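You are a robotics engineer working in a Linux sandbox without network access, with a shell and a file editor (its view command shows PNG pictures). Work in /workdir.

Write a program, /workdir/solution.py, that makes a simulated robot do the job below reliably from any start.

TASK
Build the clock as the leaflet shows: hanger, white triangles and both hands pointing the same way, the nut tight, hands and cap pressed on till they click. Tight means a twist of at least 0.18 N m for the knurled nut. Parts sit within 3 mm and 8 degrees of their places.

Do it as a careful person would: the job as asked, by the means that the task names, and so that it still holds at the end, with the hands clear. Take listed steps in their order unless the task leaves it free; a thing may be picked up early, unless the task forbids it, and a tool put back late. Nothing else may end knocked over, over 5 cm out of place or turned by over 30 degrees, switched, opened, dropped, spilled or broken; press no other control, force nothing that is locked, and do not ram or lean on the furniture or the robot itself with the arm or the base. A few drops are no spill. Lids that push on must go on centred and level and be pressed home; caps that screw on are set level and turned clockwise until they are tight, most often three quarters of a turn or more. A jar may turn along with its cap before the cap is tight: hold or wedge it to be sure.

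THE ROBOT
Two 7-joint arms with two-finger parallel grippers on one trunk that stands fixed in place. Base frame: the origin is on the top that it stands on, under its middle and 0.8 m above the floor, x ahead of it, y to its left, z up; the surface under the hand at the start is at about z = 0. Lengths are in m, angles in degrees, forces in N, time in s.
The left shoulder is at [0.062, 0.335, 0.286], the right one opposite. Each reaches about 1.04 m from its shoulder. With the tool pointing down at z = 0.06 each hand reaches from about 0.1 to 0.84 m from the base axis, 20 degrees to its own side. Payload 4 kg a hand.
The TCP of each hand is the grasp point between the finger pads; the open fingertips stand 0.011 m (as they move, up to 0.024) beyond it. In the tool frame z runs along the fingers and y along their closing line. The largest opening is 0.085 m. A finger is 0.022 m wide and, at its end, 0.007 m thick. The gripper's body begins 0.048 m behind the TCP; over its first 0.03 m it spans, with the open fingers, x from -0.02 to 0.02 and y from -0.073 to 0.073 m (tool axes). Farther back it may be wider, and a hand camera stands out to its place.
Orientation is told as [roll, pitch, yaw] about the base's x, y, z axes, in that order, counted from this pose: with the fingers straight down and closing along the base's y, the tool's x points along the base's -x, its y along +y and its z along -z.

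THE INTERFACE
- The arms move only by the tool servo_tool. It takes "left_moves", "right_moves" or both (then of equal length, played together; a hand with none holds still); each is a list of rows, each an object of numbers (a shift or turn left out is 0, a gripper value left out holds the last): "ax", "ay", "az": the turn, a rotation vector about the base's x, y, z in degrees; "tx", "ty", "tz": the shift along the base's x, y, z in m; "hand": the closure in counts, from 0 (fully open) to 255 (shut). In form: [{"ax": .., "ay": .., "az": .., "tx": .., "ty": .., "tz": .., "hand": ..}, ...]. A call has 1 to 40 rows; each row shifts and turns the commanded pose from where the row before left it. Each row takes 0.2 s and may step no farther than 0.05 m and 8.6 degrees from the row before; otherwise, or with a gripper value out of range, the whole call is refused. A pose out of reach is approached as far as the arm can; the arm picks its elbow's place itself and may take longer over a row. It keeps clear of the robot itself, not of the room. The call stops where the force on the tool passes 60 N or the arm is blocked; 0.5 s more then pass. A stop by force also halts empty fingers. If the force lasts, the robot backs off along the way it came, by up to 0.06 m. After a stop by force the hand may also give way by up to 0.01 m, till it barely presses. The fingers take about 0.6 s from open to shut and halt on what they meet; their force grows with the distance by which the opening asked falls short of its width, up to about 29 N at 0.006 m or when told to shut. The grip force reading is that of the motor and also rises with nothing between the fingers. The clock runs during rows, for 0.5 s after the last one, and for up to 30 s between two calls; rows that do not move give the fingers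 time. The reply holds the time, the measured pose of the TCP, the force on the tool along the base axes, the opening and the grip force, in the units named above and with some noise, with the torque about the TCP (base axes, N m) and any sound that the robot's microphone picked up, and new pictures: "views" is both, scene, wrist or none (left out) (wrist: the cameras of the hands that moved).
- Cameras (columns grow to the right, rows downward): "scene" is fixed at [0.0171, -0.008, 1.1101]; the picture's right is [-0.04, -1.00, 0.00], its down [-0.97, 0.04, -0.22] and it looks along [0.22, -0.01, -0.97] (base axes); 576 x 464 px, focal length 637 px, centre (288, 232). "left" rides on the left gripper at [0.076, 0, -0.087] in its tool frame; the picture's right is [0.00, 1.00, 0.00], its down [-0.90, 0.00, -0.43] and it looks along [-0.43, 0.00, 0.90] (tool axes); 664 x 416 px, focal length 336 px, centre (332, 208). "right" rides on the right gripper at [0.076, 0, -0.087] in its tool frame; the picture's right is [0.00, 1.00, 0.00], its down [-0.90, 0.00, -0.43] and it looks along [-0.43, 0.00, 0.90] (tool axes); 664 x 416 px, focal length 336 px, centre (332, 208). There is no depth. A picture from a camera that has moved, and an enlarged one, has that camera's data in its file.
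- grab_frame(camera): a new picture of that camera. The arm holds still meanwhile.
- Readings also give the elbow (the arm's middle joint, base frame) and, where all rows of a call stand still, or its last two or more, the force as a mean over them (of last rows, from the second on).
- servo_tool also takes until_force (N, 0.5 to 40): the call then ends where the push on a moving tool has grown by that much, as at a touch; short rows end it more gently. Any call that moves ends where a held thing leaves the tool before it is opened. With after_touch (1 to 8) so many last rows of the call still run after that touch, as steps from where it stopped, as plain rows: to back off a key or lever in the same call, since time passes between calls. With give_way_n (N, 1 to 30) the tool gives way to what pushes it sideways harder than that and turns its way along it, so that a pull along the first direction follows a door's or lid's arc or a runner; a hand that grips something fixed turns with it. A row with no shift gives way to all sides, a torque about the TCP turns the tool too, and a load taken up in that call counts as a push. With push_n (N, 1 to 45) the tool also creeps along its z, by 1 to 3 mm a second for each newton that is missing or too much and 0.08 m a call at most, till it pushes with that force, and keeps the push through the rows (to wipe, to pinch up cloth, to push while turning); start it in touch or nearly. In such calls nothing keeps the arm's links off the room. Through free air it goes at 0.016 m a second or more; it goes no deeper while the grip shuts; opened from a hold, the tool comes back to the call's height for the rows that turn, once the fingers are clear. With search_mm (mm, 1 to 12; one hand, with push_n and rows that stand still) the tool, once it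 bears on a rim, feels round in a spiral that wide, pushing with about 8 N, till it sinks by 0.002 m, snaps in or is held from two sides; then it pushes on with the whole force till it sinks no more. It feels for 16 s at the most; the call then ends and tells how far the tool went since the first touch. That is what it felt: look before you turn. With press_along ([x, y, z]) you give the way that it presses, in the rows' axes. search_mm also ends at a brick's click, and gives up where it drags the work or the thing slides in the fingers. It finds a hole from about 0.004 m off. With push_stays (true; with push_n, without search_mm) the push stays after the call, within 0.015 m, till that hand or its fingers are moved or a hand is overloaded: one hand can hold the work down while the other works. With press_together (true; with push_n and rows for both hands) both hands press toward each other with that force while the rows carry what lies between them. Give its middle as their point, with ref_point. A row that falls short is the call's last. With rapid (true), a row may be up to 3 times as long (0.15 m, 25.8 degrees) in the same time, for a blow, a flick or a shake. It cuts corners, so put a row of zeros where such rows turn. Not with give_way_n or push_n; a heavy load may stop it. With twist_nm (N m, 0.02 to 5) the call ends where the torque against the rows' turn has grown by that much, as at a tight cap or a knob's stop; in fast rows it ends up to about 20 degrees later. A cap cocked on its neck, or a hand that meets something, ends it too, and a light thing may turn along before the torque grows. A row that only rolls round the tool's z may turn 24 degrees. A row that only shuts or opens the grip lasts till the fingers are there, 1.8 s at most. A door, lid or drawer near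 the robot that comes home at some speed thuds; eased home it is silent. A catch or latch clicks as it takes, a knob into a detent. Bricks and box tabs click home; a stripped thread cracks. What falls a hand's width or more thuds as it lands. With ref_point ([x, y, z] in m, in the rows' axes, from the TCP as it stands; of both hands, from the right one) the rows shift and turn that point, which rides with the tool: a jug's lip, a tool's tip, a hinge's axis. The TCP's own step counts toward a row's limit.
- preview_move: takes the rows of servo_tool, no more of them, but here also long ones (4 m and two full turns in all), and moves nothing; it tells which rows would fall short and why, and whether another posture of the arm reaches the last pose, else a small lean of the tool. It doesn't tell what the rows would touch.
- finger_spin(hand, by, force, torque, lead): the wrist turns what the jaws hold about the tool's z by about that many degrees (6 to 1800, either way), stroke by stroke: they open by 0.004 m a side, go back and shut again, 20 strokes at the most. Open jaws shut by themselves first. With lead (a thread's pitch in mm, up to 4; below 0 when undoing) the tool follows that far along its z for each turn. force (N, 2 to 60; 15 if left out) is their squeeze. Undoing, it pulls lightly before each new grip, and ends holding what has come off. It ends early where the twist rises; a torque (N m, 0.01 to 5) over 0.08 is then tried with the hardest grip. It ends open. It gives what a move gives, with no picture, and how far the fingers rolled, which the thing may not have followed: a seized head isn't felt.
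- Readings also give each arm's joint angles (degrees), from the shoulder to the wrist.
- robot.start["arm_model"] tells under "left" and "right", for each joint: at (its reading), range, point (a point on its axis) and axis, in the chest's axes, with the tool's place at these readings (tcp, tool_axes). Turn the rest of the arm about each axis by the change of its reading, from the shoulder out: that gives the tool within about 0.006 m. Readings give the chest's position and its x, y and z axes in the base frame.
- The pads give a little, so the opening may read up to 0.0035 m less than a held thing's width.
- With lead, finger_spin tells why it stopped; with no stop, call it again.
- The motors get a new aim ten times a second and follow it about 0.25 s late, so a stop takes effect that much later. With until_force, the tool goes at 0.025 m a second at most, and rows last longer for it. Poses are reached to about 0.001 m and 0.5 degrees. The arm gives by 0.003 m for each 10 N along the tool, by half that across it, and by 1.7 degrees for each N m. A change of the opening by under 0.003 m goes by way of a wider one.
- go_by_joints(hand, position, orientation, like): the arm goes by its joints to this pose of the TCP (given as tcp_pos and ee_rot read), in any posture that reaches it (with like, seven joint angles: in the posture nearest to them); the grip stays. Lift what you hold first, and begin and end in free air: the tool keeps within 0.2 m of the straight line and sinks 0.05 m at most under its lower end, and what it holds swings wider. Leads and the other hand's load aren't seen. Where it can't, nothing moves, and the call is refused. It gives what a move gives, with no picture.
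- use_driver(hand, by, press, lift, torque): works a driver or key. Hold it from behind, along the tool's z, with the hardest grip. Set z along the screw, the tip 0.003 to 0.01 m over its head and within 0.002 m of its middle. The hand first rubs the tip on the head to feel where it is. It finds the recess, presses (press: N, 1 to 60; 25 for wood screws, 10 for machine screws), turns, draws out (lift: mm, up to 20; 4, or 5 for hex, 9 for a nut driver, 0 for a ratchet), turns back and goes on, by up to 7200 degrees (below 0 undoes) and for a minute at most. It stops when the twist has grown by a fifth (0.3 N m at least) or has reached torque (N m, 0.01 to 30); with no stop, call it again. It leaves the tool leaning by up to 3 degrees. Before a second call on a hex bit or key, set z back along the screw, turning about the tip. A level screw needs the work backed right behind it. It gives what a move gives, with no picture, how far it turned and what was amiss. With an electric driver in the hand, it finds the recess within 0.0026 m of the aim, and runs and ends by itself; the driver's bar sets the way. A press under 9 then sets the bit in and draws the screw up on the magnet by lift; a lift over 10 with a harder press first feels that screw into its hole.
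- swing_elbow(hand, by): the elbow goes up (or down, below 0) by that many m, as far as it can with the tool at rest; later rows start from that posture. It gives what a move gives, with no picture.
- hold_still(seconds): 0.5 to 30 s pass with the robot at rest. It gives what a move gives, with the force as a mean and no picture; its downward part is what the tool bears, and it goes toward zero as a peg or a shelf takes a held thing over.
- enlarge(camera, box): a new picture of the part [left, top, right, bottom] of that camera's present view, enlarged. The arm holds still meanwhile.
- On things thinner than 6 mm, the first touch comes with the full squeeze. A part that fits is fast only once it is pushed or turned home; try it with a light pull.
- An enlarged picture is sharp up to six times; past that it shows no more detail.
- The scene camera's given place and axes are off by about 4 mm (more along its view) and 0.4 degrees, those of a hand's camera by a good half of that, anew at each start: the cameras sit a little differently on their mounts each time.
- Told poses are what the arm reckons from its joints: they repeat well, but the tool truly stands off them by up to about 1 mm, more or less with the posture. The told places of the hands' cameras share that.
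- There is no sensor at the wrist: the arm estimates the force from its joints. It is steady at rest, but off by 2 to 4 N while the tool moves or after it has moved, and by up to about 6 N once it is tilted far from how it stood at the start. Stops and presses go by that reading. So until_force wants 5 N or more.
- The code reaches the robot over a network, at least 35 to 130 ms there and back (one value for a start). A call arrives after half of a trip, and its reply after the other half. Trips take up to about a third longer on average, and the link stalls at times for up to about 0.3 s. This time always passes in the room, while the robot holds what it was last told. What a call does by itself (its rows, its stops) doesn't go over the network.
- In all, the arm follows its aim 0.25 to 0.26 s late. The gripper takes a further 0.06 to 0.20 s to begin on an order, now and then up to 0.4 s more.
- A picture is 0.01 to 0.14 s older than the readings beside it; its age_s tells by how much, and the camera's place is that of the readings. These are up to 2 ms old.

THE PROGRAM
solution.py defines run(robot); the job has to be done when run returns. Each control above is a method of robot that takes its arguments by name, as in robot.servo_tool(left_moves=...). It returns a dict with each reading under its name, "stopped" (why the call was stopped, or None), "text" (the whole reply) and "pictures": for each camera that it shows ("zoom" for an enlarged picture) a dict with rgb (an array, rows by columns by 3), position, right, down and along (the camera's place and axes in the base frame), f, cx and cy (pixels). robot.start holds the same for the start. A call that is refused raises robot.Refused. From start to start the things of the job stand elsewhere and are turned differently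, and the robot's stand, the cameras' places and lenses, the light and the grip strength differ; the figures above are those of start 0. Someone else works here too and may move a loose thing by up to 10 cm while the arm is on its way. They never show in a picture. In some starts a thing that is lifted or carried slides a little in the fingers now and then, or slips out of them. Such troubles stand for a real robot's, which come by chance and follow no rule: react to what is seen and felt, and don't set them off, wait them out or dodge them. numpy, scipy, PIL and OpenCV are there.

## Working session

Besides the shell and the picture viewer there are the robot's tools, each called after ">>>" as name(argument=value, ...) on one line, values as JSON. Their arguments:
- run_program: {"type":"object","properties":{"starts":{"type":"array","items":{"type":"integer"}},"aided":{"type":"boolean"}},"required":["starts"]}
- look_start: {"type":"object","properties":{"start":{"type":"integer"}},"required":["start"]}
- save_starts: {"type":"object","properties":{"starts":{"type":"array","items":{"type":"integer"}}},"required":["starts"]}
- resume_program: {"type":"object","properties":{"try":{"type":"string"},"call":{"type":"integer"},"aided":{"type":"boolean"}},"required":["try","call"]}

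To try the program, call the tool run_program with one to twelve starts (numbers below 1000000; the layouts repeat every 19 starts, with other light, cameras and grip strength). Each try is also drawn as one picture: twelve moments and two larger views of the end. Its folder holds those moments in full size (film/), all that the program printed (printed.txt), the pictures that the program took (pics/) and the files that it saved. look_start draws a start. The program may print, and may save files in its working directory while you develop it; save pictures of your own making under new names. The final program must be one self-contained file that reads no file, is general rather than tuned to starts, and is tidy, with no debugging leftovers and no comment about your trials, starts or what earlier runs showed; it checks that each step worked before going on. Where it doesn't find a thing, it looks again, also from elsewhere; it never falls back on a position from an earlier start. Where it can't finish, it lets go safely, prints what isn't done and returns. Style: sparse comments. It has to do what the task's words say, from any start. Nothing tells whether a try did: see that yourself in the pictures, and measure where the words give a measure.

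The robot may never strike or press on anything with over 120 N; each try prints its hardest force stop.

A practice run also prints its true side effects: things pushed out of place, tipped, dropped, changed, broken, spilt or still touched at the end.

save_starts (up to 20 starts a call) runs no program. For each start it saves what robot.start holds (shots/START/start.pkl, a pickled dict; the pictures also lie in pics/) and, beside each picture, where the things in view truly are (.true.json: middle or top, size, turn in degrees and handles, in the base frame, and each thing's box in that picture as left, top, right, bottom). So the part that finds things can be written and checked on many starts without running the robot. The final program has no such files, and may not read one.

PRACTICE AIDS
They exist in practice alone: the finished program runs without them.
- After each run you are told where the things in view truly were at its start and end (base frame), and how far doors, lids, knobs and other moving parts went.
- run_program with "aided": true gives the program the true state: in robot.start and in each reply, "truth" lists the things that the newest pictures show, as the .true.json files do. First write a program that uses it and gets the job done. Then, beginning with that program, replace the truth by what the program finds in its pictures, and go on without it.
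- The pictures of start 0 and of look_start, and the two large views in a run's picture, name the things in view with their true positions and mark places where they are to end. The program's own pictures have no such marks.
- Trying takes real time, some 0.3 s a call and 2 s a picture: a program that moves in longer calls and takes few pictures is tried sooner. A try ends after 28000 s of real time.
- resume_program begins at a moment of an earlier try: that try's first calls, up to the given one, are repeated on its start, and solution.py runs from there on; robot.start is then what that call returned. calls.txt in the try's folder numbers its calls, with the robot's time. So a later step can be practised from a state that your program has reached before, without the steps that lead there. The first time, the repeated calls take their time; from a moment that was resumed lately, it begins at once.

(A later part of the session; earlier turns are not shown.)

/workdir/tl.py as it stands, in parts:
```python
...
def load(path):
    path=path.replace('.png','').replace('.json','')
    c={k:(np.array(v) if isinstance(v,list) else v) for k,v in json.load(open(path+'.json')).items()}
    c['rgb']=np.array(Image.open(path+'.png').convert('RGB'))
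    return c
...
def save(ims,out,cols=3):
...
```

```bash
cd /workdir; cat runs/016_start6/printed.txt | cut -c1-220; ls runs/016_start6/pics/*.png
```

```text
   TEXT ['right hand out of reach, approached as far as the arm can: row 2 (row 2: joint 6, 7 at its end (1 is at the shoulder); short by 0.017 m and 0.0 degrees)']
travel right [ 47.   8. -23. 120.   4.  52. 117.] [ 46.3   8.5 -23.7 120.2   4.2  52.3 116.8]
   TRUE hour hand [0.129, -0.055, 0.005] 99.0 0 [0.0, 0.01]
hour hand r t 349.9 p [ 0.1448 -0.053   0.0252] rot [-0.2, 0.3, 9.1] F [-1.3  0.1 -0.3] T [0.13, -0.13, -0.03] gap 0.0147 g 21.2
   TRUE hour hand [0.149, -0.056, 0.155] 99.0 0 [0.15, 0.16]
travel right [ 64.  26.  21. 105. -12.  51. -38.] [ 64.8  26.1  21.6 105.3 -12.   50.6 -37.2]
  creep [-0.2    -0.4    -0.0733] [-0.1, 0.2, -179.6]
  creep [-0.2    -0.1    -0.1733] [-0.1, 0.2, -179.6]
  creep [ 0.2     0.1    -0.1733] [-0.1, 0.2, -179.6]
   TRUE hour hand [0.35, -0.01, 0.111] -90.0 0 [0.106, 0.116]
STOPPED servo_tool stopped in row 8 (right hand): the force on the tool changed by as much as was asked; the commanded pose now lies on the row's line, as far along as the tool got
   TEXT ['heard: snap']
down r t 362.3 p [ 0.3348 -0.0104  0.1029] rot [-0.2, 0.3, -179.5] F [-0.4  0.   1. ] T [0.19, -0.02, 0.15] gap 0.0147 g 20.7
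tips 0.07902666666666668
   TRUE hour hand [0.35, -0.01, 0.082] -90.0 0 [0.078, 0.087]
step r t 363.3 p [ 0.3348 -0.0103  0.1028] rot [-0.2, 0.3, -179.5] F [-0.8 -0.5  3.2] T [0.16, -0.01, 0.16] gap 0.0147 g 20.9
tips 0.07892666666666667
step r t 364.1 p [ 0.3348 -0.0103  0.1028] rot [-0.2, 0.3, -179.6] F [-1.  -1.1  5.4] T [0.16, 0.05, 0.19] gap 0.0147 g 20.4
tips 0.07892666666666667
step r t 364.9 p [ 0.3349 -0.0102  0.1028] rot [-0.2, 0.3, -179.6] F [-1.5 -1.5  7.4] T [0.19, 0.07, 0.1] gap 0.0147 g 20.4
tips 0.07892666666666667
step r t 365.7 p [ 0.3349 -0.0102  0.1028] rot [-0.2, 0.3, -179.6] F [-1.9 -2.1 10. ] T [0.18, 0.05, 0.12] gap 0.0147 g 20.5
tips 0.07892666666666667
step r t 366.4 p [ 0.3349 -0.0101  0.1028] rot [-0.2, 0.3, -179.6] F [-2.3 -2.8 12. ] T [0.09, 0.02, 0.15] gap 0.0147 g 20.8
tips 0.07892666666666667
step r t 367.2 p [ 0.3352 -0.0101  0.102 ] rot [-0.2, 0.3, -179.6] F [-2.5 -2.8 13. ] T [0.06, 0.0, 0.11] gap 0.0147 g 20.7
tips 0.07812666666666666
step r t 368.0 p [ 0.3353 -0.0101  0.1015] rot [-0.2, 0.3, -179.6] F [-2.9 -2.8 13. ] T [0.03, -0.03, 0.09] gap 0.0147 g 20.7
tips 0.07762666666666668
step r t 368.8 p [ 0.3354 -0.0097  0.1007] rot [-0.2, 0.3, -179.6] F [-2.9 -2.9 13.4] T [-0.07, 0.1, 0.03] gap 0.0147 g 21.2
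tips 0.07682666666666667
   TRUE hour hand [0.35, -0.01, 0.082] -90.0 0 [0.077, 0.087]
STOPPED servo_tool stopped in row 2 (right hand): it sank and bears again, or is held from two sides; the commanded pose is now the measured one
   TEXT ['the right tool went since the first touch: [0.0007, -0.0024, -0.0009]']
search r t 377.7 p [ 0.3361 -0.0122  0.0996] rot [-1.7, 0.2, -179.8] F [-1.8 -0.1  1.3] T [0.04, -0.03, 0.08] gap 0.0154 g 20.9
tips 0.07572666666666666
   TRUE hour hand [0.351, -0.011, 0.082] -89.0 1 [0.078, 0.087]
ease r t 378.6 p [ 0.3358 -0.0126  0.1007] rot [-1.8, 0.2, -179.8] F [-0.4 -0.3 -3. ] T [0.13, -0.01, 0.1] gap 0.0154 g 20.7
   TRUE hour hand [0.351, -0.011, 0.082] -89.0 0 [0.078, 0.087]
   TEXT ['right hand out of reach, approached as far as the arm can: row 19 (row 19: the arm would meet the other arm; short by 0.015 m and 8.0 degrees)']
travel right [ 71.  39. -16.  72.  11.  71.  57.] [ 70.1  37.5 -15.2  74.7   9.4  68.9  51. ]
   TEXT ['right hand out of reach, approached as far as the arm can: row 1 (row 1: the arm would meet the other arm; short by 0.028 m and 0.0 degrees)']
   TRUE minute hand [0.146, 0.201, 0.005] -125.0 0 [0.0, 0.01]
   TEXT ['right hand out of reach, approached as far as the arm can: row 1 (row 1: the arm would meet the other arm; short by 0.03 m and 0.0 degrees)']
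   TEXT ['right hand out of reach, approached as far as the arm can: row 1 (row 1: the arm would meet the other arm; short by 0.029 m and 0.0 degrees)']
   TEXT ['right hand out of reach, approached as far as the arm can: row 1 (row 1: the arm would meet the other arm; short by 0.029 m and 0.0 degrees)']
minute hand r t 393.1 p [0.1586 0.2039 0.1518] rot [-0.2, 0.4, -43.4] F [ 0.  -1.2 -0.4] T [0.25, 0.05, 0.02] gap 0.0 g 16.4
   TEXT ['right hand out of reach, approached as far as the arm can: row 1 (row 1: the arm would meet the other arm; short by 0.038 m and 0.0 degrees)']
   TRUE minute hand [0.146, 0.201, 0.005] -125.0 0 [0.0, 0.01]
travel right [ 50.  25.   1. 105.  -0.  50. 131.] [ 36.5  32.6   1.1  97.2  -1.2  50.5 136.7]
  creep [ 20.      -9.1    -23.7733] [0.0, 0.2, -8.6]
  creep [ 10.2     -3.4    -22.2733] [0.1, -0.2, -8.9]
  creep [  4.6     -0.6    -18.5733] [0.3, -0.5, -9.0]
   TRUE minute hand [0.146, 0.201, 0.005] -125.0 0 [0.0, 0.01]
STOPPED servo_tool stopped in row 2 (right hand): the force on the tool changed by as much as was asked; the commanded pose now lies on the row's line, as far along as the tool got
down r t 401.6 p [ 0.3405 -0.0104  0.1136] rot [0.3, -0.7, -9.0] F [ 1.7 -0.5 -0.7] T [0.16, -0.09, -0.01] gap 0.0 g 11.0
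tips 0.08972666666666668
   TRUE minute hand [0.146, 0.201, 0.005] -125.0 0 [0.0, 0.01]
step r t 402.5 p [ 0.3405 -0.0103  0.1133] rot [0.3, -0.7, -9.0] F [ 2.6 -0.9  0.6] T [0.14, -0.15, 0.02] gap 0.0 g 10.6
tips 0.08942666666666667
step r t 403.2 p [ 0.3411 -0.0102  0.1127] rot [0.4, -0.7, -9.0] F [ 2.3 -0.1  1.3] T [0.07, -0.13, 0.04] gap 0.0 g 11.0
tips 0.08882666666666666
step r t 404.0 p [ 0.3414 -0.0101  0.1125] rot [0.4, -0.7, -9.0] F [ 2.3 -1.6  2.4] T [0.1, -0.18, 0.06] gap 0.0 g 11.6
tips 0.08862666666666667
step r t 404.8 p [ 0.342  -0.0103  0.1118] rot [0.4, -0.7, -9.0] F [ 2.9 -2.   3.9] T [0.24, -0.17, 0.04] gap 0.0 g 10.5
tips 0.08792666666666667
step r t 405.6 p [ 0.3421 -0.0103  0.1117] rot [0.5, -0.7, -9.1] F [ 3.4 -1.   4.4] T [0.16, -0.15, 0.11] gap 0.0 g 11.3
tips 0.08782666666666666
step r t 406.4 p [ 0.3422 -0.0103  0.1115] rot [0.4, -0.8, -9.1] F [ 4.1 -2.2  6.6] T [0.05, -0.09, 0.05] gap 0.0 g 11.2
tips 0.08762666666666667
step r t 407.2 p [ 0.3424 -0.0102  0.1114] rot [0.4, -0.7, -9.1] F [ 4.2 -3.1  9.2] T [0.19, -0.06, 0.08] gap 0.0 g 10.7
tips 0.08752666666666667
step r t 408.0 p [ 0.3424 -0.0102  0.1113] rot [0.4, -0.7, -9.0] F [ 3.6 -3.5 11.6] T [0.15, -0.05, 0.09] gap 0.0 g 11.2
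tips 0.08742666666666667
   TRUE minute hand [0.146, 0.201, 0.005] -125.0 0 [0.0, 0.01]
   TEXT ['the right tool went since the first touch: [0.0004, 0.0019, 0.0001]']
search r t 424.9 p [ 0.3427 -0.0084  0.1114] rot [0.6, -0.6, -7.7] F [0.4 0.1 7.9] T [0.11, 0.08, 0.06] gap 0.0 g 16.1
tips 0.08752666666666667
   TRUE minute hand [0.146, 0.201, 0.005] -125.0 0 [0.0, 0.01]
ease r t 425.8 p [ 0.3428 -0.0089  0.1113] rot [0.7, -0.5, -7.7] F [1.  1.5 4.3] T [0.07, 0.07, -0.01] gap 0.0 g 15.5
   TRUE minute hand [0.146, 0.201, 0.005] -125.0 0 [0.0, 0.01]
travel right [ 66.  25.  62. 121. -29.  50. -77.] [ 68.5  26.   64.6 121.8 -30.7  50.2 -76.1]
   TRUE centre cap [0.373, -0.212, 0.015] -4.0 0 [0.009, 0.02]
centre cap r t 442.4 p [ 0.3731 -0.2121  0.0351] rot [-0.3, 0.1, 89.8] F [-0.1 -0.3  0.3] T [0.18, 0.1, 0.09] gap 0.0128 g 21.2
travel right [ 43.  26.  -8. 104.   5.  50. 126.] [ 44.7  25.9  -6.8 103.9   3.9  50.8 126.4]
  creep [0.     0.2    1.9267] [-0.3, 0.1, -0.3]
  creep [-0.3    -0.1     1.4267] [-0.3, 0.1, -0.3]
  creep [-0.1    -0.2     1.4267] [-0.3, 0.1, -0.3]
   TRUE centre cap [0.334, -0.01, 0.114] -95.0 0 [0.109, 0.12]
STOPPED servo_tool stopped in row 4 (right hand): the force on the tool changed by as much as was asked; the commanded pose now lies on the row's line, as far along as the tool got
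down r t 456.0 p [ 0.3344 -0.0097  0.1275] rot [-0.3, 0.1, -0.3] F [ 0.3 -0.5 -0.6] T [0.27, 0.0, 0.14] gap 0.0128 g 20.0
tips 0.10362666666666667
   TRUE centre cap [0.335, -0.01, 0.108] -101.0 37 [0.1, 0.117]
step r t 456.9 p [ 0.3346 -0.0095  0.1262] rot [-0.3, 0.1, -0.3] F [ 0.3 -0.5 -0.6] T [0.23, 0.15, 0.11] gap 0.0128 g 20.3
tips 0.10232666666666668
step r t 457.9 p [ 0.3346 -0.0099  0.1251] rot [-0.3, 0.1, -0.3] F [ 0.2 -0.8 -0.2] T [0.21, -0.01, 0.03] gap 0.0128 g 20.8
tips 0.10122666666666666
step r t 458.7 p [ 0.3348 -0.0097  0.1247] rot [-0.3, 0.1, -0.3] F [ 0.2 -0.7  1.2] T [0.28, -0.09, -0.04] gap 0.0128 g 20.5
tips 0.10082666666666668
step r t 459.5 p [ 0.335  -0.0094  0.1245] rot [-0.3, 0.1, -0.3] F [ 0.2 -0.9  2.3] T [0.33, -0.04, -0.08] gap 0.0128 g 21.0
tips 0.10062666666666667
step r t 460.3 p [ 0.3352 -0.0092  0.1239] rot [-0.2, 0.1, -0.3] F [ 0.8 -0.8  4.8] T [0.23, -0.15, 0.08] gap 0.0125 g 21.0
tips 0.10002666666666667
step r t 461.1 p [ 0.3353 -0.0092  0.1237] rot [-0.2, 0.0, -0.3] F [ 1.  -0.2  4.7] T [0.27, -0.14, 0.1] gap 0.0125 g 21.0
tips 0.09982666666666667
step r t 461.9 p [ 0.3355 -0.009   0.1231] rot [-0.1, 0.0, -0.3] F [ 0.5 -0.8  6.1] T [0.25, -0.02, 0.06] gap 0.0125 g 21.2
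tips 0.09922666666666667
step r t 462.7 p [ 0.3355 -0.0089  0.1221] rot [-0.1, 0.0, -0.3] F [ 0.4 -1.1  6.6] T [0.24, -0.02, 0.14] gap 0.0128 g 20.3
tips 0.09822666666666667
   TRUE centre cap [0.337, -0.009, 0.104] -104.0 50 [0.094, 0.114]
STOPPED servo_tool stopped in row 2 (right hand): it sank and bears again, or is held from two sides; the commanded pose is now the measured one
   TEXT ['the right tool went since the first touch: [0.0021, -0.0011, -0.0114]']
search r t 467.3 p [ 0.3379 -0.01    0.1108] rot [0.0, 0.2, -0.1] F [-0.2 -1.2  3.3] T [0.12, 0.13, -0.01] gap 0.0128 g 21.3
tips 0.08692666666666667
   TRUE centre cap [0.339, -0.01, 0.095] -98.0 68 [0.085, 0.105]
ease r t 468.2 p [ 0.338  -0.0094  0.1118] rot [0.1, 0.2, -0.1] F [ 0.2 -0.1  0.4] T [0.17, 0.05, 0.1] gap 0.0128 g 20.6
   TRUE centre cap [0.362, -0.006, 0.086] -82.0 85 [0.077, 0.094]
   TRUE minute hand [0.146, 0.201, 0.005] -125.0 0 [0.0, 0.01]
   TRUE hour hand [0.345, -0.008, 0.082] -89.0 0 [0.078, 0.087]
runs/016_start6/pics/275_zoom.png
runs/016_start6/pics/280_zoom.png
runs/016_start6/pics/283_zoom.png
runs/016_start6/pics/285_zoom.png
runs/016_start6/pics/290_zoom.png
runs/016_start6/pics/293_zoom.png
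runs/016_start6/pics/302_zoom.png
runs/016_start6/pics/304_zoom.png
runs/016_start6/pics/308_zoom.png
runs/016_start6/pics/313_zoom.png
runs/016_start6/pics/318_zoom.png
runs/016_start6/pics/321_zoom.png
runs/016_start6/pics/323_zoom.png
runs/016_start6/pics/328_zoom.png
runs/016_start6/pics/330_zoom.png
runs/016_start6/pics/340_zoom.png
runs/016_start6/pics/343_zoom.png
runs/016_start6/pics/347_zoom.png
runs/016_start6/pics/350_zoom.png
runs/016_start6/pics/356_zoom.png
runs/016_start6/pics/359_zoom.png
runs/016_start6/pics/362_zoom.png
runs/016_start6/pics/367_zoom.png
runs/016_start6/pics/369_zoom.png
runs/016_start6/pics/378_zoom.png
runs/016_start6/pics/380_zoom.png
runs/016_start6/pics/384_zoom.png
```

```bash
cd /workdir
python - <<'EOF'
import pickle,numpy as np,json,glob,cv2
np.set_printoptions(precision=3,suppress=True,linewidth=200)
ims=[]
for s in range(19):
    d=pickle.load(open(f'shots/{s}/start.pkl','rb'))
    print(s,np.round(d['left_joint angles']),np.array(d['left_tcp_pos']),np.round(d['right_joint angles']),np.array(d['right_tcp_pos']),d['chest position'][2],np.round(d['left_ee_rot']))
d=pickle.load(open('shots/6/start.pkl','rb'))
for h in('left','right'):
    for k,v in d['arm_model'][h].items(): print(h,k,v)
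print(d.keys())
EOF
```

```text
0 [ 20.  39. -16.  56.  10.  86. 147.] [0.572 0.069 0.282] [  26.   20.   61.   78.  -17.   92. -147.] [ 0.464 -0.438  0.381] 0.2859 [ 0. -0.  0.]
1 [ 27.  41. -16.  52.  10.  89. 140.] [0.543 0.004 0.29 ] [109. -38.  74. 100.  36.  92. 143.] [ 0.397 -0.371  0.329] 0.2857 [ 0.  0. -0.]
2 [ 42.  31.   4.  50.  -2.  99. 140.] [ 0.46  -0.016  0.385] [  39.   12.   64.   86.  -11.   89. -155.] [ 0.426 -0.406  0.381] 0.2858 [0. 0. 0.]
3 [ -4.  19. -41.  86.  12.  80. 142.] [0.434 0.152 0.321] [-23.  25. -48.  89.  19.  74. 152.] [ 0.48  -0.255  0.278] 0.2857 [0. 0. 0.]
4 [-28.  27. -49.  84.  21.  78. 158.] [0.507 0.305 0.292] [ 21.  23. -18.  73.   7.  85. 141.] [ 0.453 -0.077  0.338] 0.2858 [-0. -0.  0.]
5 [ 25.  10. -15.  83.   3.  87. 139.] [0.364 0.094 0.374] [-30.  32. -67.  86.  29.  81. 142.] [ 0.484 -0.247  0.29 ] 0.2857 [ 0. -0.  0.]
6 [ -0.  18. -33.  93.  10.  72. 145.] [0.43  0.162 0.279] [-10.  19. -48.  84.  14.  83. 142.] [ 0.431 -0.163  0.338] 0.2856 [0. 0. 0.]
7 [-32.  39. -76.  79.  38.  90. 139.] [0.512 0.266 0.31 ] [  7.  22. -32.  82.  12.  79. 140.] [ 0.446 -0.113  0.311] 0.2857 [-0.  0.  0.]
8 [ 47.  34.   8.  49.  -4.  97. 139.] [ 0.458 -0.046  0.365] [112. -37.  75.  97.  36.  94. 142.] [ 0.406 -0.361  0.339] 0.2859 [ 0.  0. -0.]
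9 [ 27.  39. -14.  52.   9.  90. 142.] [0.543 0.017 0.302] [  28.   22.   63.   89.  -19.   82. -144.] [ 0.46  -0.443  0.317] 0.2857 [ 0. -0.  0.]
10 [-13.  13. -40.  94.   8.  76. 152.] [0.41  0.207 0.314] [ 21.  10. -20.  86.   4.  84. 139.] [ 0.362 -0.1    0.358] 0.2858 [ 0. -0. -0.]
11 [ 40.  47.   4.  36.  -3.  97. 142.] [ 0.54  -0.063  0.3  ] [110. -40.  76. 105.  39.  87. 140.] [ 0.397 -0.372  0.29 ] 0.2857 [0. 0. 0.]
12 [ 25.  13. -18.  89.   4.  79. 137.] [0.367 0.08  0.328] [-22.  17. -58.  84.  14.  87. 144.] [ 0.417 -0.194  0.364] 0.2859 [-0. -0. -0.]
13 [-42.  26. -71.  87.  25.  84. 150.] [0.457 0.294 0.329] [ 38.  18.  -6.  87.   2.  76. 135.] [ 0.374 -0.037  0.299] 0.2855 [ 0. -0.  0.]
14 [ 17.  10. -24.  85.   4.  85. 138.] [0.362 0.101 0.366] [-30.  31. -67.  85.  28.  83. 143.] [ 0.483 -0.249  0.304] 0.2858 [0. 0. 0.]
15 [   4.   14.   29.   86.   -7.   82. -155.] [0.449 0.457 0.339] [ 40.  17.  -4.  85.   1.  78. 136.] [ 0.375 -0.034  0.313] 0.2858 [0. 0. 0.]
16 [122. -35.  86.  96.  35.  87. 141.] [0.438 0.322 0.311] [ 45.  20.  -0.  76.   0.  84. 134.] [ 0.376 -0.004  0.341] 0.2857 [ 0. -0. -0.]
17 [-19.  30. -54.  84.  24.  78. 144.] [0.499 0.216 0.283] [ 22.  11. -19.  81.   4.  89. 139.] [ 0.365 -0.094  0.384] 0.2859 [-0. -0.  0.]
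18 [  7.  19. -30.  80.  10.  84. 143.] [0.442 0.127 0.341] [-10.  20. -46.  93.  14.  74. 142.] [ 0.427 -0.171  0.288] 0.286 [-0. -0.  0.]
left at [-0.46, 18.24, -33.15, 93.25, 10.4, 71.65, 145.35]
left range [[-175.0, 175.0], [-126.0, 126.0], [-175.0, 175.0], [2.0, 145.0], [-175.0, 175.0], [-117.0, 117.0], [-175.0, 175.0]]
left point [[0.06, 0.33, -0.1283], [0.06, 0.3354, 0.0], [0.1257, 0.3423, 0.1998], [0.1883, 0.3375, 0.4008], [0.3477, 0.2196, 0.3361], [0.4303, 0.1623, 0.3027], [0.4301, 0.1622, 0.1352]]
left axis [[0.0, 0.0, -1.0], [-0.0081, 1.0, 0.0], [0.3129, 0.0025, 0.9498], [0.5126, 0.8414, -0.1711], [0.7805, -0.5397, -0.3155], [0.5688, 0.8225, 0.0002], [-0.0005, 0.0006, -1.0]]
left slides [False, False, False, False, False, False, False]
left tcp [0.4301, 0.1623, -0.0068]
left tool_axes [[-1.0, 0.0003, 0.0005], [0.0003, 1.0, 0.0006], [-0.0005, 0.0006, -1.0]]
right at [-9.82, 18.86, -47.57, 84.43, 13.92, 82.77, 141.92]
right range [[-175.0, 175.0], [-126.0, 126.0], [-175.0, 175.0], [2.0, 145.0], [-175.0, 175.0], [-117.0, 117.0], [-175.0, 175.0]]
right point [[0.06, -0.33, -0.1283], [0.0591, -0.3353, 0.0], [0.125, -0.3532, 0.1991], [0.1884, -0.3598, 0.3997], [0.3478, -0.2276, 0.3752], [0.4306, -0.1628, 0.3619], [0.4306, -0.1626, 0.1944]]
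right axis [[0.0, 0.0, 1.0], [0.1706, 0.9853, 0.0], [-0.3186, 0.0552, -0.9463], [-0.5732, 0.7839, 0.2387], [-0.7823, -0.6101, 0.1252], [-0.615, 0.7885, 0.0], [-0.0006, -0.0004, 1.0]]
right slides [False, False, False, False, False, False, False]
right tcp [0.4306, -0.1626, 0.0524]
right tool_axes [[-1.0, 0.0023, -0.0006], [0.0023, 1.0, 0.0004], [0.0006, 0.0004, -1.0]]
dict_keys(['stopped', 'text', 'clock', 'left_tcp_pos', 'left_ee_rot', 'left_ft_force', 'left_wrist_torque', 'left_finger_gap', 'left_grasp_force', 'left_joint angles', 'left_elbow', 'right_tcp_pos', 'right_ee_rot', 'right_ft_force', 'right_wrist_torque', 'right_finger_gap', 'right_grasp_force', 'right_joint angles', 'right_elbow', 'chest position', 'chest axes', 'pictures', 'arm_model'])
```

```bash
cd /workdir; cat > truth.py <<'EOF'
import json,glob,numpy as np
def things(s):
    out=[]
    for f in glob.glob(f'/workdir/shots/{s%19}/pics/*.true.json'):
        for t in json.load(open(f))['things']:
            if not any(o['name']==t['name'] and np.linalg.norm(np.array(o['centre'])-t['centre'])<.003 for o in out): out.append(t)
    return out
EOF
python - <<'EOF'
import numpy as np,cv2
from truth import things
from PIL import Image
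ims=[];S=420
col={'hour stud':(255,255,255),'knurled nut':(255,255,0),'hour hand':(255,128,0),'minute hand':(200,200,255),'centre cap':(255,0,255)}
for s in range(19):
    T=things(s); im=np.full((290,400,3),60,np.uint8)
    px=lambda x,y:(int(200-y*S),int(270-x*S))
    b=[t for t in T if t['name']=='clock kit board'][0]['centre']
    cv2.rectangle(im,px(b[0]+.155,b[1]+.26),px(b[0]-.155,b[1]-.26),(150,120,80),1)
    m=(b[0],b[1]-.05)
    cv2.rectangle(im,px(m[0]+.04,m[1]+.062),px(m[0]-.04,m[1]-.062),(150,120,80),1)
    cv2.ellipse(im,px(*m),(int(.105*S),int(.072*S)),0,0,360,(0,150,0),1)
    cv2.ellipse(im,px(b[0]+.065,b[1]+.15),(int(.105*S),int(.072*S)),0,0,360,(0,255,0),1)
    for p in((0,0),(.062,.335),(.062,-.335)): cv2.circle(im,px(*p),int(.05*S),(128,128,128),1)
    cv2.rectangle(im,px(.08,.03),px(-.04,-.03),(128,128,128),1)
    for t in T:
        c=t['centre']
        if t['name'] in col:
            if 'hand' in t['name']:
                a=np.radians(t['yaw']);u=np.array([-np.sin(a),np.cos(a)]);L=.046 if 'hour' in t['name'] else .068
                h=np.array(c[:2])-u*(L/2-.0075);cv2.circle(im,px(*h),3,col[t['name']],-1);cv2.line(im,px(*h),px(*(h+u*(L-.0075))),col[t['name']],2)
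            else: cv2.circle(im,px(*c[:2]),int(t['size'][0]/2*S+.5),col[t['name']],-1)
            if t['tilt']>5: cv2.putText(im,str(t['tilt']),px(c[0],c[1]-.015),0,.35,(255,80,80))
        elif t['name'] in('clock hanger','rubber washer','steel washer'): cv2.circle(im,px(*c[:2]),5,(0,200,200),1)
        elif t['name'] not in('clock kit board','clock leaflet','clock movement','poured clock face'): cv2.circle(im,px(*c[:2]),int(min(t['size'][:2])/2*S),(255,0,0),1)
    cv2.putText(im,str(s),(3,15),0,.6,(0,255,255)); cv2.rectangle(im,(0,0),(399,289),(0,0,0)); ims.append(im)
ims.append(ims[0]*0)
Image.fromarray(np.vstack([np.hstack(ims[i:i+4]) for i in range(0,20,4)])).save('v/a.png')
EOF
```

```text
Traceback (most recent call last):
  File "<stdin>", line 9, in <module>
IndexError: list index out of range
```

View /workdir/v/a.png

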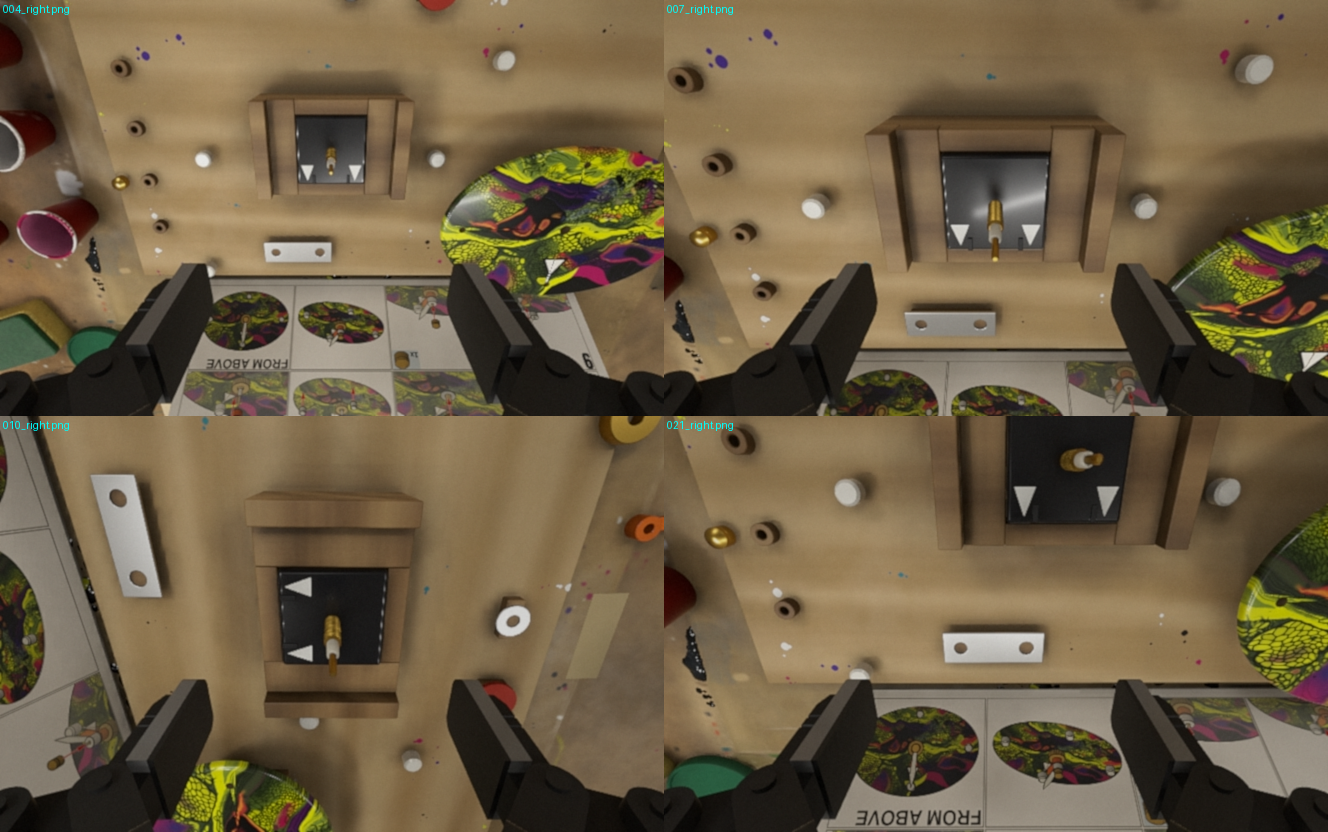

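```bash
cd /workdir; cat > lay.py <<'EOF'
import numpy as np,cv2
from truth import things
from PIL import Image
ims=[];S=420
col={'hour stud':(255,255,255),'knurled nut':(255,255,0),'hour hand':(255,128,0),'minute hand':(200,200,255),'centre cap':(255,0,255)}
for s in range(19):
    T=things(s); im=np.full((290,400,3),60,np.uint8)
    px=lambda x,y:(int(200-y*S),int(270-x*S))
    off={'clock kit board':(0,0),'clock movement':(0,-.05),'poured clock face':(.065,.15),'clock hanger':(.118,-.085),'rubber washer':(-.118,.03)}
    b=[np.array(t['centre'][:2])-off[t['name']] for t in T if t['name'] in off][0]
    print(s,b,sum(t['name'] in col for t in T))
    cv2.rectangle(im,px(b[0]+.155,b[1]+.26),px(b[0]-.155,b[1]-.26),(150,120,80),1)
    m=(b[0],b[1]-.05)
    cv2.rectangle(im,px(m[0]+.04,m[1]+.062),px(m[0]-.04,m[1]-.062),(150,120,80),1)
    cv2.ellipse(im,px(*m),(int(.105*S),int(.072*S)),0,0,360,(0,150,0),1)
    cv2.ellipse(im,px(b[0]+.065,b[1]+.15),(int(.105*S),int(.072*S)),0,0,360,(0,255,0),1)
    for p in((0,0),(.062,.335),(.062,-.335)): cv2.circle(im,px(*p),int(.05*S),(128,128,128),1)
    cv2.rectangle(im,px(.08,.03),px(-.04,-.03),(128,128,128),1)
    for t in T:
        c=t['centre']
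        if t['name'] in col:
            if 'hand' in t['name']:
                a=np.radians(t['yaw']);u=np.array([-np.sin(a),np.cos(a)]);L=.046 if 'hour' in t['name'] else .068
                h=np.array(c[:2])-u*(L/2-.0075);cv2.circle(im,px(*h),3,col[t['name']],-1);cv2.line(im,px(*h),px(*(h+u*(L-.0075))),col[t['name']],2)
            else: cv2.circle(im,px(*c[:2]),int(t['size'][0]/2*S+.5),col[t['name']],-1)
            if t['tilt']>5: cv2.putText(im,str(t['tilt']),px(c[0],c[1]-.015),0,.35,(255,80,80))
        elif t['name'] in('clock hanger','rubber washer','steel washer'): cv2.circle(im,px(*c[:2]),5,(0,200,200),1)
        elif t['name'] not in('clock kit board','clock leaflet','clock movement','poured clock face'): cv2.circle(im,px(*c[:2]),int(min(t['size'][:2])/2*S),(255,0,0),1)
    cv2.putText(im,str(s),(3,15),0,.6,(0,255,255)); cv2.rectangle(im,(0,0),(399,289),(0,0,0)); ims.append(im)
ims.append(ims[0]*0)
Image.fromarray(np.vstack([np.hstack(ims[i:i+4]) for i in range(0,20,4)])).save('v/layouts.png')
EOF
python lay.py
```

```text
0 [ 0.335 -0.06 ] 8Traceback (most recent call last):
  File "/workdir/lay.py", line 28, in <module>
    elif t['name'] not in('clock kit board','clock leaflet','clock movement','poured clock face'): cv2.circle(im,px(*c[:2]),int(min(t['size'][:2])/2*S),(255,0,0),1)
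                                                                                                                                    ~^^^^^^^^
KeyError: 'size'
```

View /workdir/v/layouts.png

```text
The path /workdir/v/layouts.png does not exist. Please provide a valid path.
```

```bash
cd /workdir; sed -i "s/int(min(t\['size'\]\[:2\])/int(min(t.get('size',[.01,.01])[:2])/; s/if t\['tilt'\]>5/if t.get('tilt',0)>5/" lay.py; python lay.py
```

```text
0 [ 0.335 -0.06 ] 8
1 [ 0.335 -0.11 ] 8
2 [ 0.285 -0.01 ] 8
3 [ 0.335 -0.01 ] 8
4 [0.285 0.04 ] 8
5 [ 0.335 -0.01 ] 8
6 [0.335 0.04 ] 8
7 [0.335 0.09 ] 7
8 [ 0.335 -0.11 ] 8
9 [ 0.285 -0.06 ] 7
10 [0.335 0.09 ] 8
11 [ 0.335 -0.11 ] 8
12 [ 0.335 -0.01 ] 8
13 [0.285 0.04 ] 7
14 [ 0.335 -0.01 ] 7
15 [0.335 0.19 ] 8
16 [0.335 0.09 ] 8
17 [0.335 0.09 ] 8
18 [ 0.335 -0.06 ] 7
```

View /workdir/v/layouts.png

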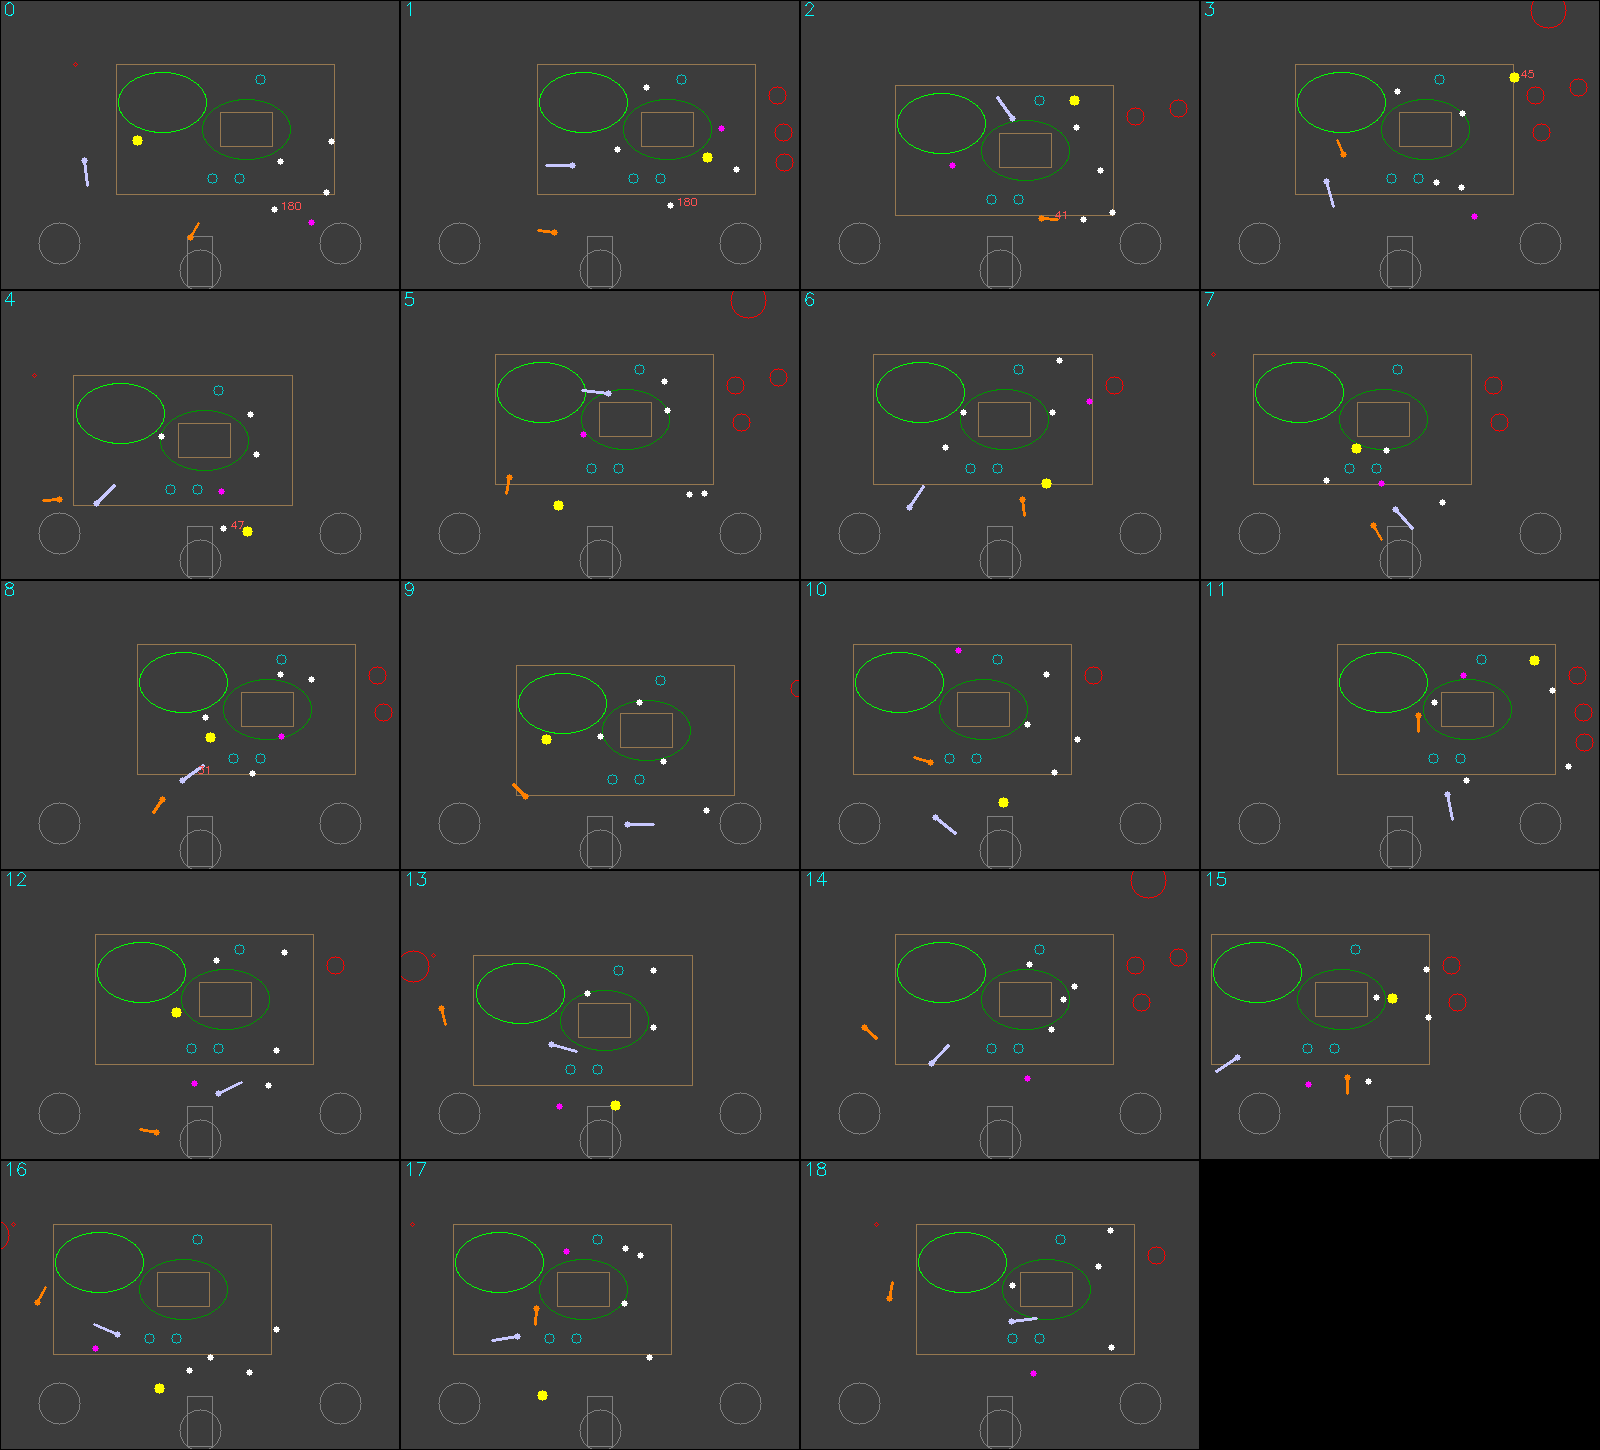

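```bash
cd /workdir; mkdir -p src; cat > src/a_base.py <<'EOF'
"""Builds the poured-paint clock of the leaflet with two arms and their hand cameras."""
import math
from dataclasses import dataclass, field

import cv2
import numpy as np
from scipy import ndimage
from scipy.optimize import least_squares
from scipy.spatial.transform import Rotation

X, Y, Z = np.eye(3)
DOWN = np.diag([-1.0, 1.0, -1.0])


class Failed(Exception):
    """A step could not be done."""


# ---------------------------------------------------------------- geometry

def vec(*values):
    return np.array(values, float)


def norm(v):
    return float(np.linalg.norm(v))


def unit(v):
    return v / max(norm(v), 1e-12)


def wrap(degrees):
    return (degrees + 180) % 360 - 180


def turn(axis, degrees=1.0):
    return cv2.Rodrigues(np.asarray(axis, float) * math.radians(degrees))[0]


def turn_between(R0, R1):
    return Rotation.from_matrix(R1 @ R0.T).as_rotvec(degrees=True)


def heading(v):
    return math.degrees(math.atan2(v[1], v[0]))


def angle(u, v):
    return math.degrees(math.atan2(norm(np.cross(u, v)), u @ v))


def align(u, v):
    """The shortest turn that takes direction u to direction v."""
    axis = np.cross(u, v)
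    return turn(unit(axis) if norm(axis) > 1e-9 else X, angle(u, v))


def tool(yaw, lean=0.0):
    """Fingers down. A positive lean tips the tool about its closing line so that its camera rises."""
    return turn(Z, yaw) @ turn(Y, lean) @ DOWN


def at_height(p, z):
    return vec(p[0], p[1], z)


def tip_length(gap):
    """How far the fingertips stand beyond the TCP."""
    return float(np.interp(gap, [0, .015, .022, .035, .045, .065, .085],
                           [.0235, .0239, .0237, .0227, .0213, .0172, .0105]))


def counts(gap):
    return round(float(np.interp(gap, [0, .0045, .0154, .0221, .032, .0451, .0653, .0851],
                                 [255, 240, 210, 190, 160, 120, 60, 0])))


EOF
cat > src/c_arm.py <<'EOF'
# ---------------------------------------------------------------- the arms

class Link:
    """The line to the robot; keeps the newest readings."""

    def __init__(self, robot):
        self.robot = robot
        self.readings = dict(robot.start)

    def call(self, name, **arguments):
        reply = getattr(self.robot, name)(**arguments)
        if name != 'preview_move':
            self.readings.update(reply)
        return reply

    def move_together(self, targets, step=.04, **options):
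        """Straight lines for one or both arms; targets maps each arm to its place and orientation."""
        shifts = {arm: np.r_[p - arm.aim, turn_between(arm.aim_R, R)] for arm, (p, R) in targets.items()}
        n = max(max(math.ceil(norm(s[:3]) / step), math.ceil(norm(s[3:]) / 8), 1) for s in shifts.values())
        for first in range(0, n, 39):
            count = min(39, n - first)
            still = [{}] if first + count == n and not options else []
            reply = self.call('servo_tool', **options, **{
                arm.name + '_moves': [row(s / n)] * count + still for arm, s in shifts.items()})
            if reply['stopped'] or 'out of reach' in reply['text']:
                for arm, s in shifts.items():
                    way = unit(s[:3])
                    on_line = "row's line" in (reply['stopped'] or '')
                    arm.aim = arm.aim + way * (way @ (arm.p - arm.aim)) if on_line else arm.p
                    arm.aim_R = arm.aim_R if on_line and norm(s[3:]) < .1 else arm.R
                return False, reply
        for arm, (p, R) in targets.items():
            arm.aim, arm.aim_R = np.array(p, float), R
        return True, reply


def row(shift):
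    return dict(zip(('tx', 'ty', 'tz', 'ax', 'ay', 'az'), map(float, shift)))


class Arm:
    def __init__(self, link, name):
        self.link, self.name = link, name
        self.side = 1 if name == 'left' else -1
        model = link.readings['arm_model'][name]
        chest = np.array(link.readings['chest position'])
        self.at, self.range = np.array(model['at']), np.array(model['range'])
        self.points = np.array(model['point']) + chest
        self.axes = np.array([unit(np.array(a)) for a in model['axis']])
        self.tcp, self.tool_axes = np.array(model['tcp']) + chest, np.array(model['tool_axes']).T
        _, self.upright, joints, axes = self.forward(np.zeros(7))
        self.signs = np.sign([a[1 if i % 2 else 2] for i, a in enumerate(axes)])
        self.shoulder = at_height(joints[0], joints[1][2])
        self.lengths = np.diff([*joints[1::2, 2], self.forward(np.zeros(7))[0][2]])
        self.mount = np.zeros(6)
        self.parked = False
        self.sync()

    p = property(lambda self: np.array(self.reading('tcp_pos')))
    q = property(lambda self: np.array(self.reading('joint angles')))
    gap = property(lambda self: self.reading('finger_gap'))
    force = property(lambda self: np.array(self.reading('ft_force')))
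    R = property(lambda self: Rotation.from_euler('xyz', self.reading('ee_rot'), degrees=True).as_matrix() @ DOWN)

    def reading(self, key):
        return self.link.readings[f'{self.name}_{key}']

    def sync(self):
        self.aim, self.aim_R = self.p, self.R

    def forward(self, q):
        R, t, joints, axes = np.eye(3), np.zeros(3), [], []
        for point, axis, change in zip(self.points, self.axes, q - self.at):
            joints.append(R @ point + t)
            axes.append(R @ axis)
            step = turn(axis, change)
            R, t = R @ step, t + R @ (point - step @ point)
        return R @ self.tcp + t, R @ self.tool_axes, np.array(joints), np.array(axes)

    def postures(self, p, R, swivels=(0, 20, -20, 45, -45)):
        """Joint angles that reach a pose, as (strain, angles), the easiest first."""
        upper, fore, hand = self.lengths
        wrist = p - hand * R[:, 2] - self.shoulder
        n, far = unit(wrist), norm(wrist)
        if not .255 < far < .71:
            return []
        along = (upper ** 2 - fore ** 2 + far ** 2) / (2 * far)
        found = []
        for swivel in swivels:
            elbow = n * along + turn(n, swivel) @ unit(Z - n * n[2]) * math.sqrt(upper ** 2 - along ** 2)
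            s = 1 if elbow[:2] @ wrist[:2] >= 0 else -1
            a = [heading(s * elbow), s * angle(Z, elbow)]
            F = turn(Z, a[0]) @ turn(Y, a[1])
            forearm = F.T @ (wrist - elbow)
            a += [heading(forearm), angle(Z, forearm)]
            M = (F @ turn(Z, a[2]) @ turn(Y, a[3])).T @ R @ self.upright.T
            s = 1 if M[0, 2] >= -.3 * abs(M[1, 2]) else -1
            a += [heading(s * M[:, 2]), s * angle(Z, M[:, 2]), heading(s * M[2] * [-1, 1, 1])]
            q = self.signs * a
            room = np.minimum(q - self.range[:, 0], self.range[:, 1] - q)
            if room.min() > 3:
                strain = abs(swivel) / 40 + np.sum(np.maximum(0, 20 - room)) / 20 + max(0, 18 - abs(q[5])) / 12
                found.append((strain, q))
        return sorted(found, key=lambda f: f[0])

    def line(self, p, R=None, step=.04, **options):
        R = self.aim_R if R is None else R
        return self.link.move_together({self: (p, R)}, step, **options)[0]

    def shift(self, by, **options):
        return self.line(self.aim + by, **options)

    def can_go(self, p):
        reply = self.link.call('preview_move', **{self.name + '_moves': [row(p - self.aim)]})
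        return 'fall short' not in reply['text']

    def swing(self, p, R, q):
        angles = Rotation.from_matrix(R @ DOWN).as_euler('xyz', degrees=True)
        try:
            reply = self.link.call('go_by_joints', hand=self.name, position=list(map(float, p)),
                                   orientation=list(map(float, angles)), like=list(map(float, q)))
        except self.link.robot.Refused as refusal:
            print('refused', refusal)
            return False
        self.parked = False
        if reply['stopped'] or norm(self.p - p) > .004:
            self.sync()
            return False
        self.aim, self.aim_R = np.array(p, float), R
        return True

    def set_gap(self, gap):
        self.link.call('servo_tool', **{self.name + '_moves': [{'hand': counts(gap)}]})

EOF
cat src/a_base.py src/c_arm.py > core.py
python - <<'EOF'
import pickle,types,time
from core import *
np.set_printoptions(precision=3,suppress=True,linewidth=200)
d=pickle.load(open('shots/6/start.pkl','rb'))
L=Link(types.SimpleNamespace(start=d))
for h in('left','right'):
    a=Arm(L,h); print(a.signs,a.lengths,a.shoulder)
    for p,R in (([.335,0,.12],tool(0)),([.335,0,.12],tool(180)),([.335,0,.12],tool(90)),([.335,0,.12],tool(-90)),([.1,0,.04],tool(180,-20)),([.3,.1*a.side,.06],tool(-90*a.side,-35)),([.35,.03*a.side,.25],tool(90*a.side,90)),([.35,.03*a.side,.25],tool(-90*a.side,-89))):
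        p=np.array(p);t=time.time();P=a.postures(p,R);t=time.time()-t
        if P:
            f=a.forward(P[0][1]); print(h,p,len(P),round(P[0][0],2),P[0][1].round(),f[0]-p,norm(turn_between(f[1],R)).__round__(1),R[:,2],R[:,0],round(t,4))
        else: print('none')
EOF
```

```text
[-1.  1.  1.  1.  1.  1.  1.] [0.421 0.314 0.309] [0.06  0.33  0.286]
left [0.335 0.    0.12 ] 4 0.0 [ 50.  30.  -0. 105.  -0.  45. 130.] [-0.001 -0.001  0.   ] 0.0 [ 0.  0. -1.] [-1.  0.  0.] 0.0009
left [0.335 0.    0.12 ] 5 0.0 [ 50.  30.  -0. 105.   0.  45. -50.] [-0.001 -0.001  0.   ] 0.0 [ 0.  0. -1.] [ 1. -0.  0.] 0.0014
left [0.335 0.    0.12 ] 5 0.0 [ 50.  30.  -0. 105.  -0.  45.  40.] [-0.001 -0.001  0.   ] 0.0 [ 0.  0. -1.] [-0. -1.  0.] 0.0008
left [0.335 0.    0.12 ] 4 0.0 [  50.   30.   -0.  105.    0.   45. -140.] [-0.001 -0.001  0.   ] 0.0 [ 0.  0. -1.] [-0.  1.  0.] 0.0007
left [0.1  0.   0.04] 5 0.0 [ 66.  36.   0. 123. -34.  34. -36.] [-0.001 -0.001  0.   ] 0.0 [-0.342  0.    -0.94 ] [ 0.94  -0.    -0.342] 0.001
none
none
left [0.35 0.03 0.25] 4 0.56 [ -2.  48.  -0. 136. -88.  89.   4.] [ 0.    -0.001  0.   ] 0.0 [ 0.    -1.    -0.017] [-0.     0.017 -1.   ] 0.001
[ 1.  1. -1.  1. -1.  1. -1.] [0.421 0.314 0.31 ] [ 0.06  -0.33   0.286]
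right [0.335 0.    0.12 ] 4 0.0 [ 50.  29.   0. 106.   0.  45. 130.] [-0.001  0.001 -0.   ] 0.0 [ 0.  0. -1.] [-1.  0.  0.] 0.0009
right [0.335 0.    0.12 ] 5 0.0 [ 50.  29.   0. 106.  -0.  45. -50.] [-0.001  0.001 -0.   ] 0.0 [ 0.  0. -1.] [ 1. -0.  0.] 0.0008
right [0.335 0.    0.12 ] 4 0.0 [  50.   29.    0.  106.    0.   45. -140.] [-0.001  0.001 -0.   ] 0.0 [ 0.  0. -1.] [-0. -1.  0.] 0.0008
right [0.335 0.    0.12 ] 5 0.0 [ 50.  29.   0. 106.  -0.  45.  40.] [-0.001  0.001 -0.   ] 0.0 [ 0.  0. -1.] [-0.  1.  0.] 0.0008
right [0.1  0.   0.04] 5 0.0 [ 66.  36.   0. 123. -34.  34. -36.] [-0.001  0.001  0.   ] 0.0 [-0.342  0.    -0.94 ] [ 0.94  -0.    -0.342] 0.0008
none
none
right [ 0.35 -0.03  0.25] 4 0.56 [ -2.  48.   0. 136. -88.  89.   4.] [ 0.001  0.001 -0.   ] 0.0 [ 0.     1.    -0.017] [-0.    -0.017 -1.   ] 0.0007
```

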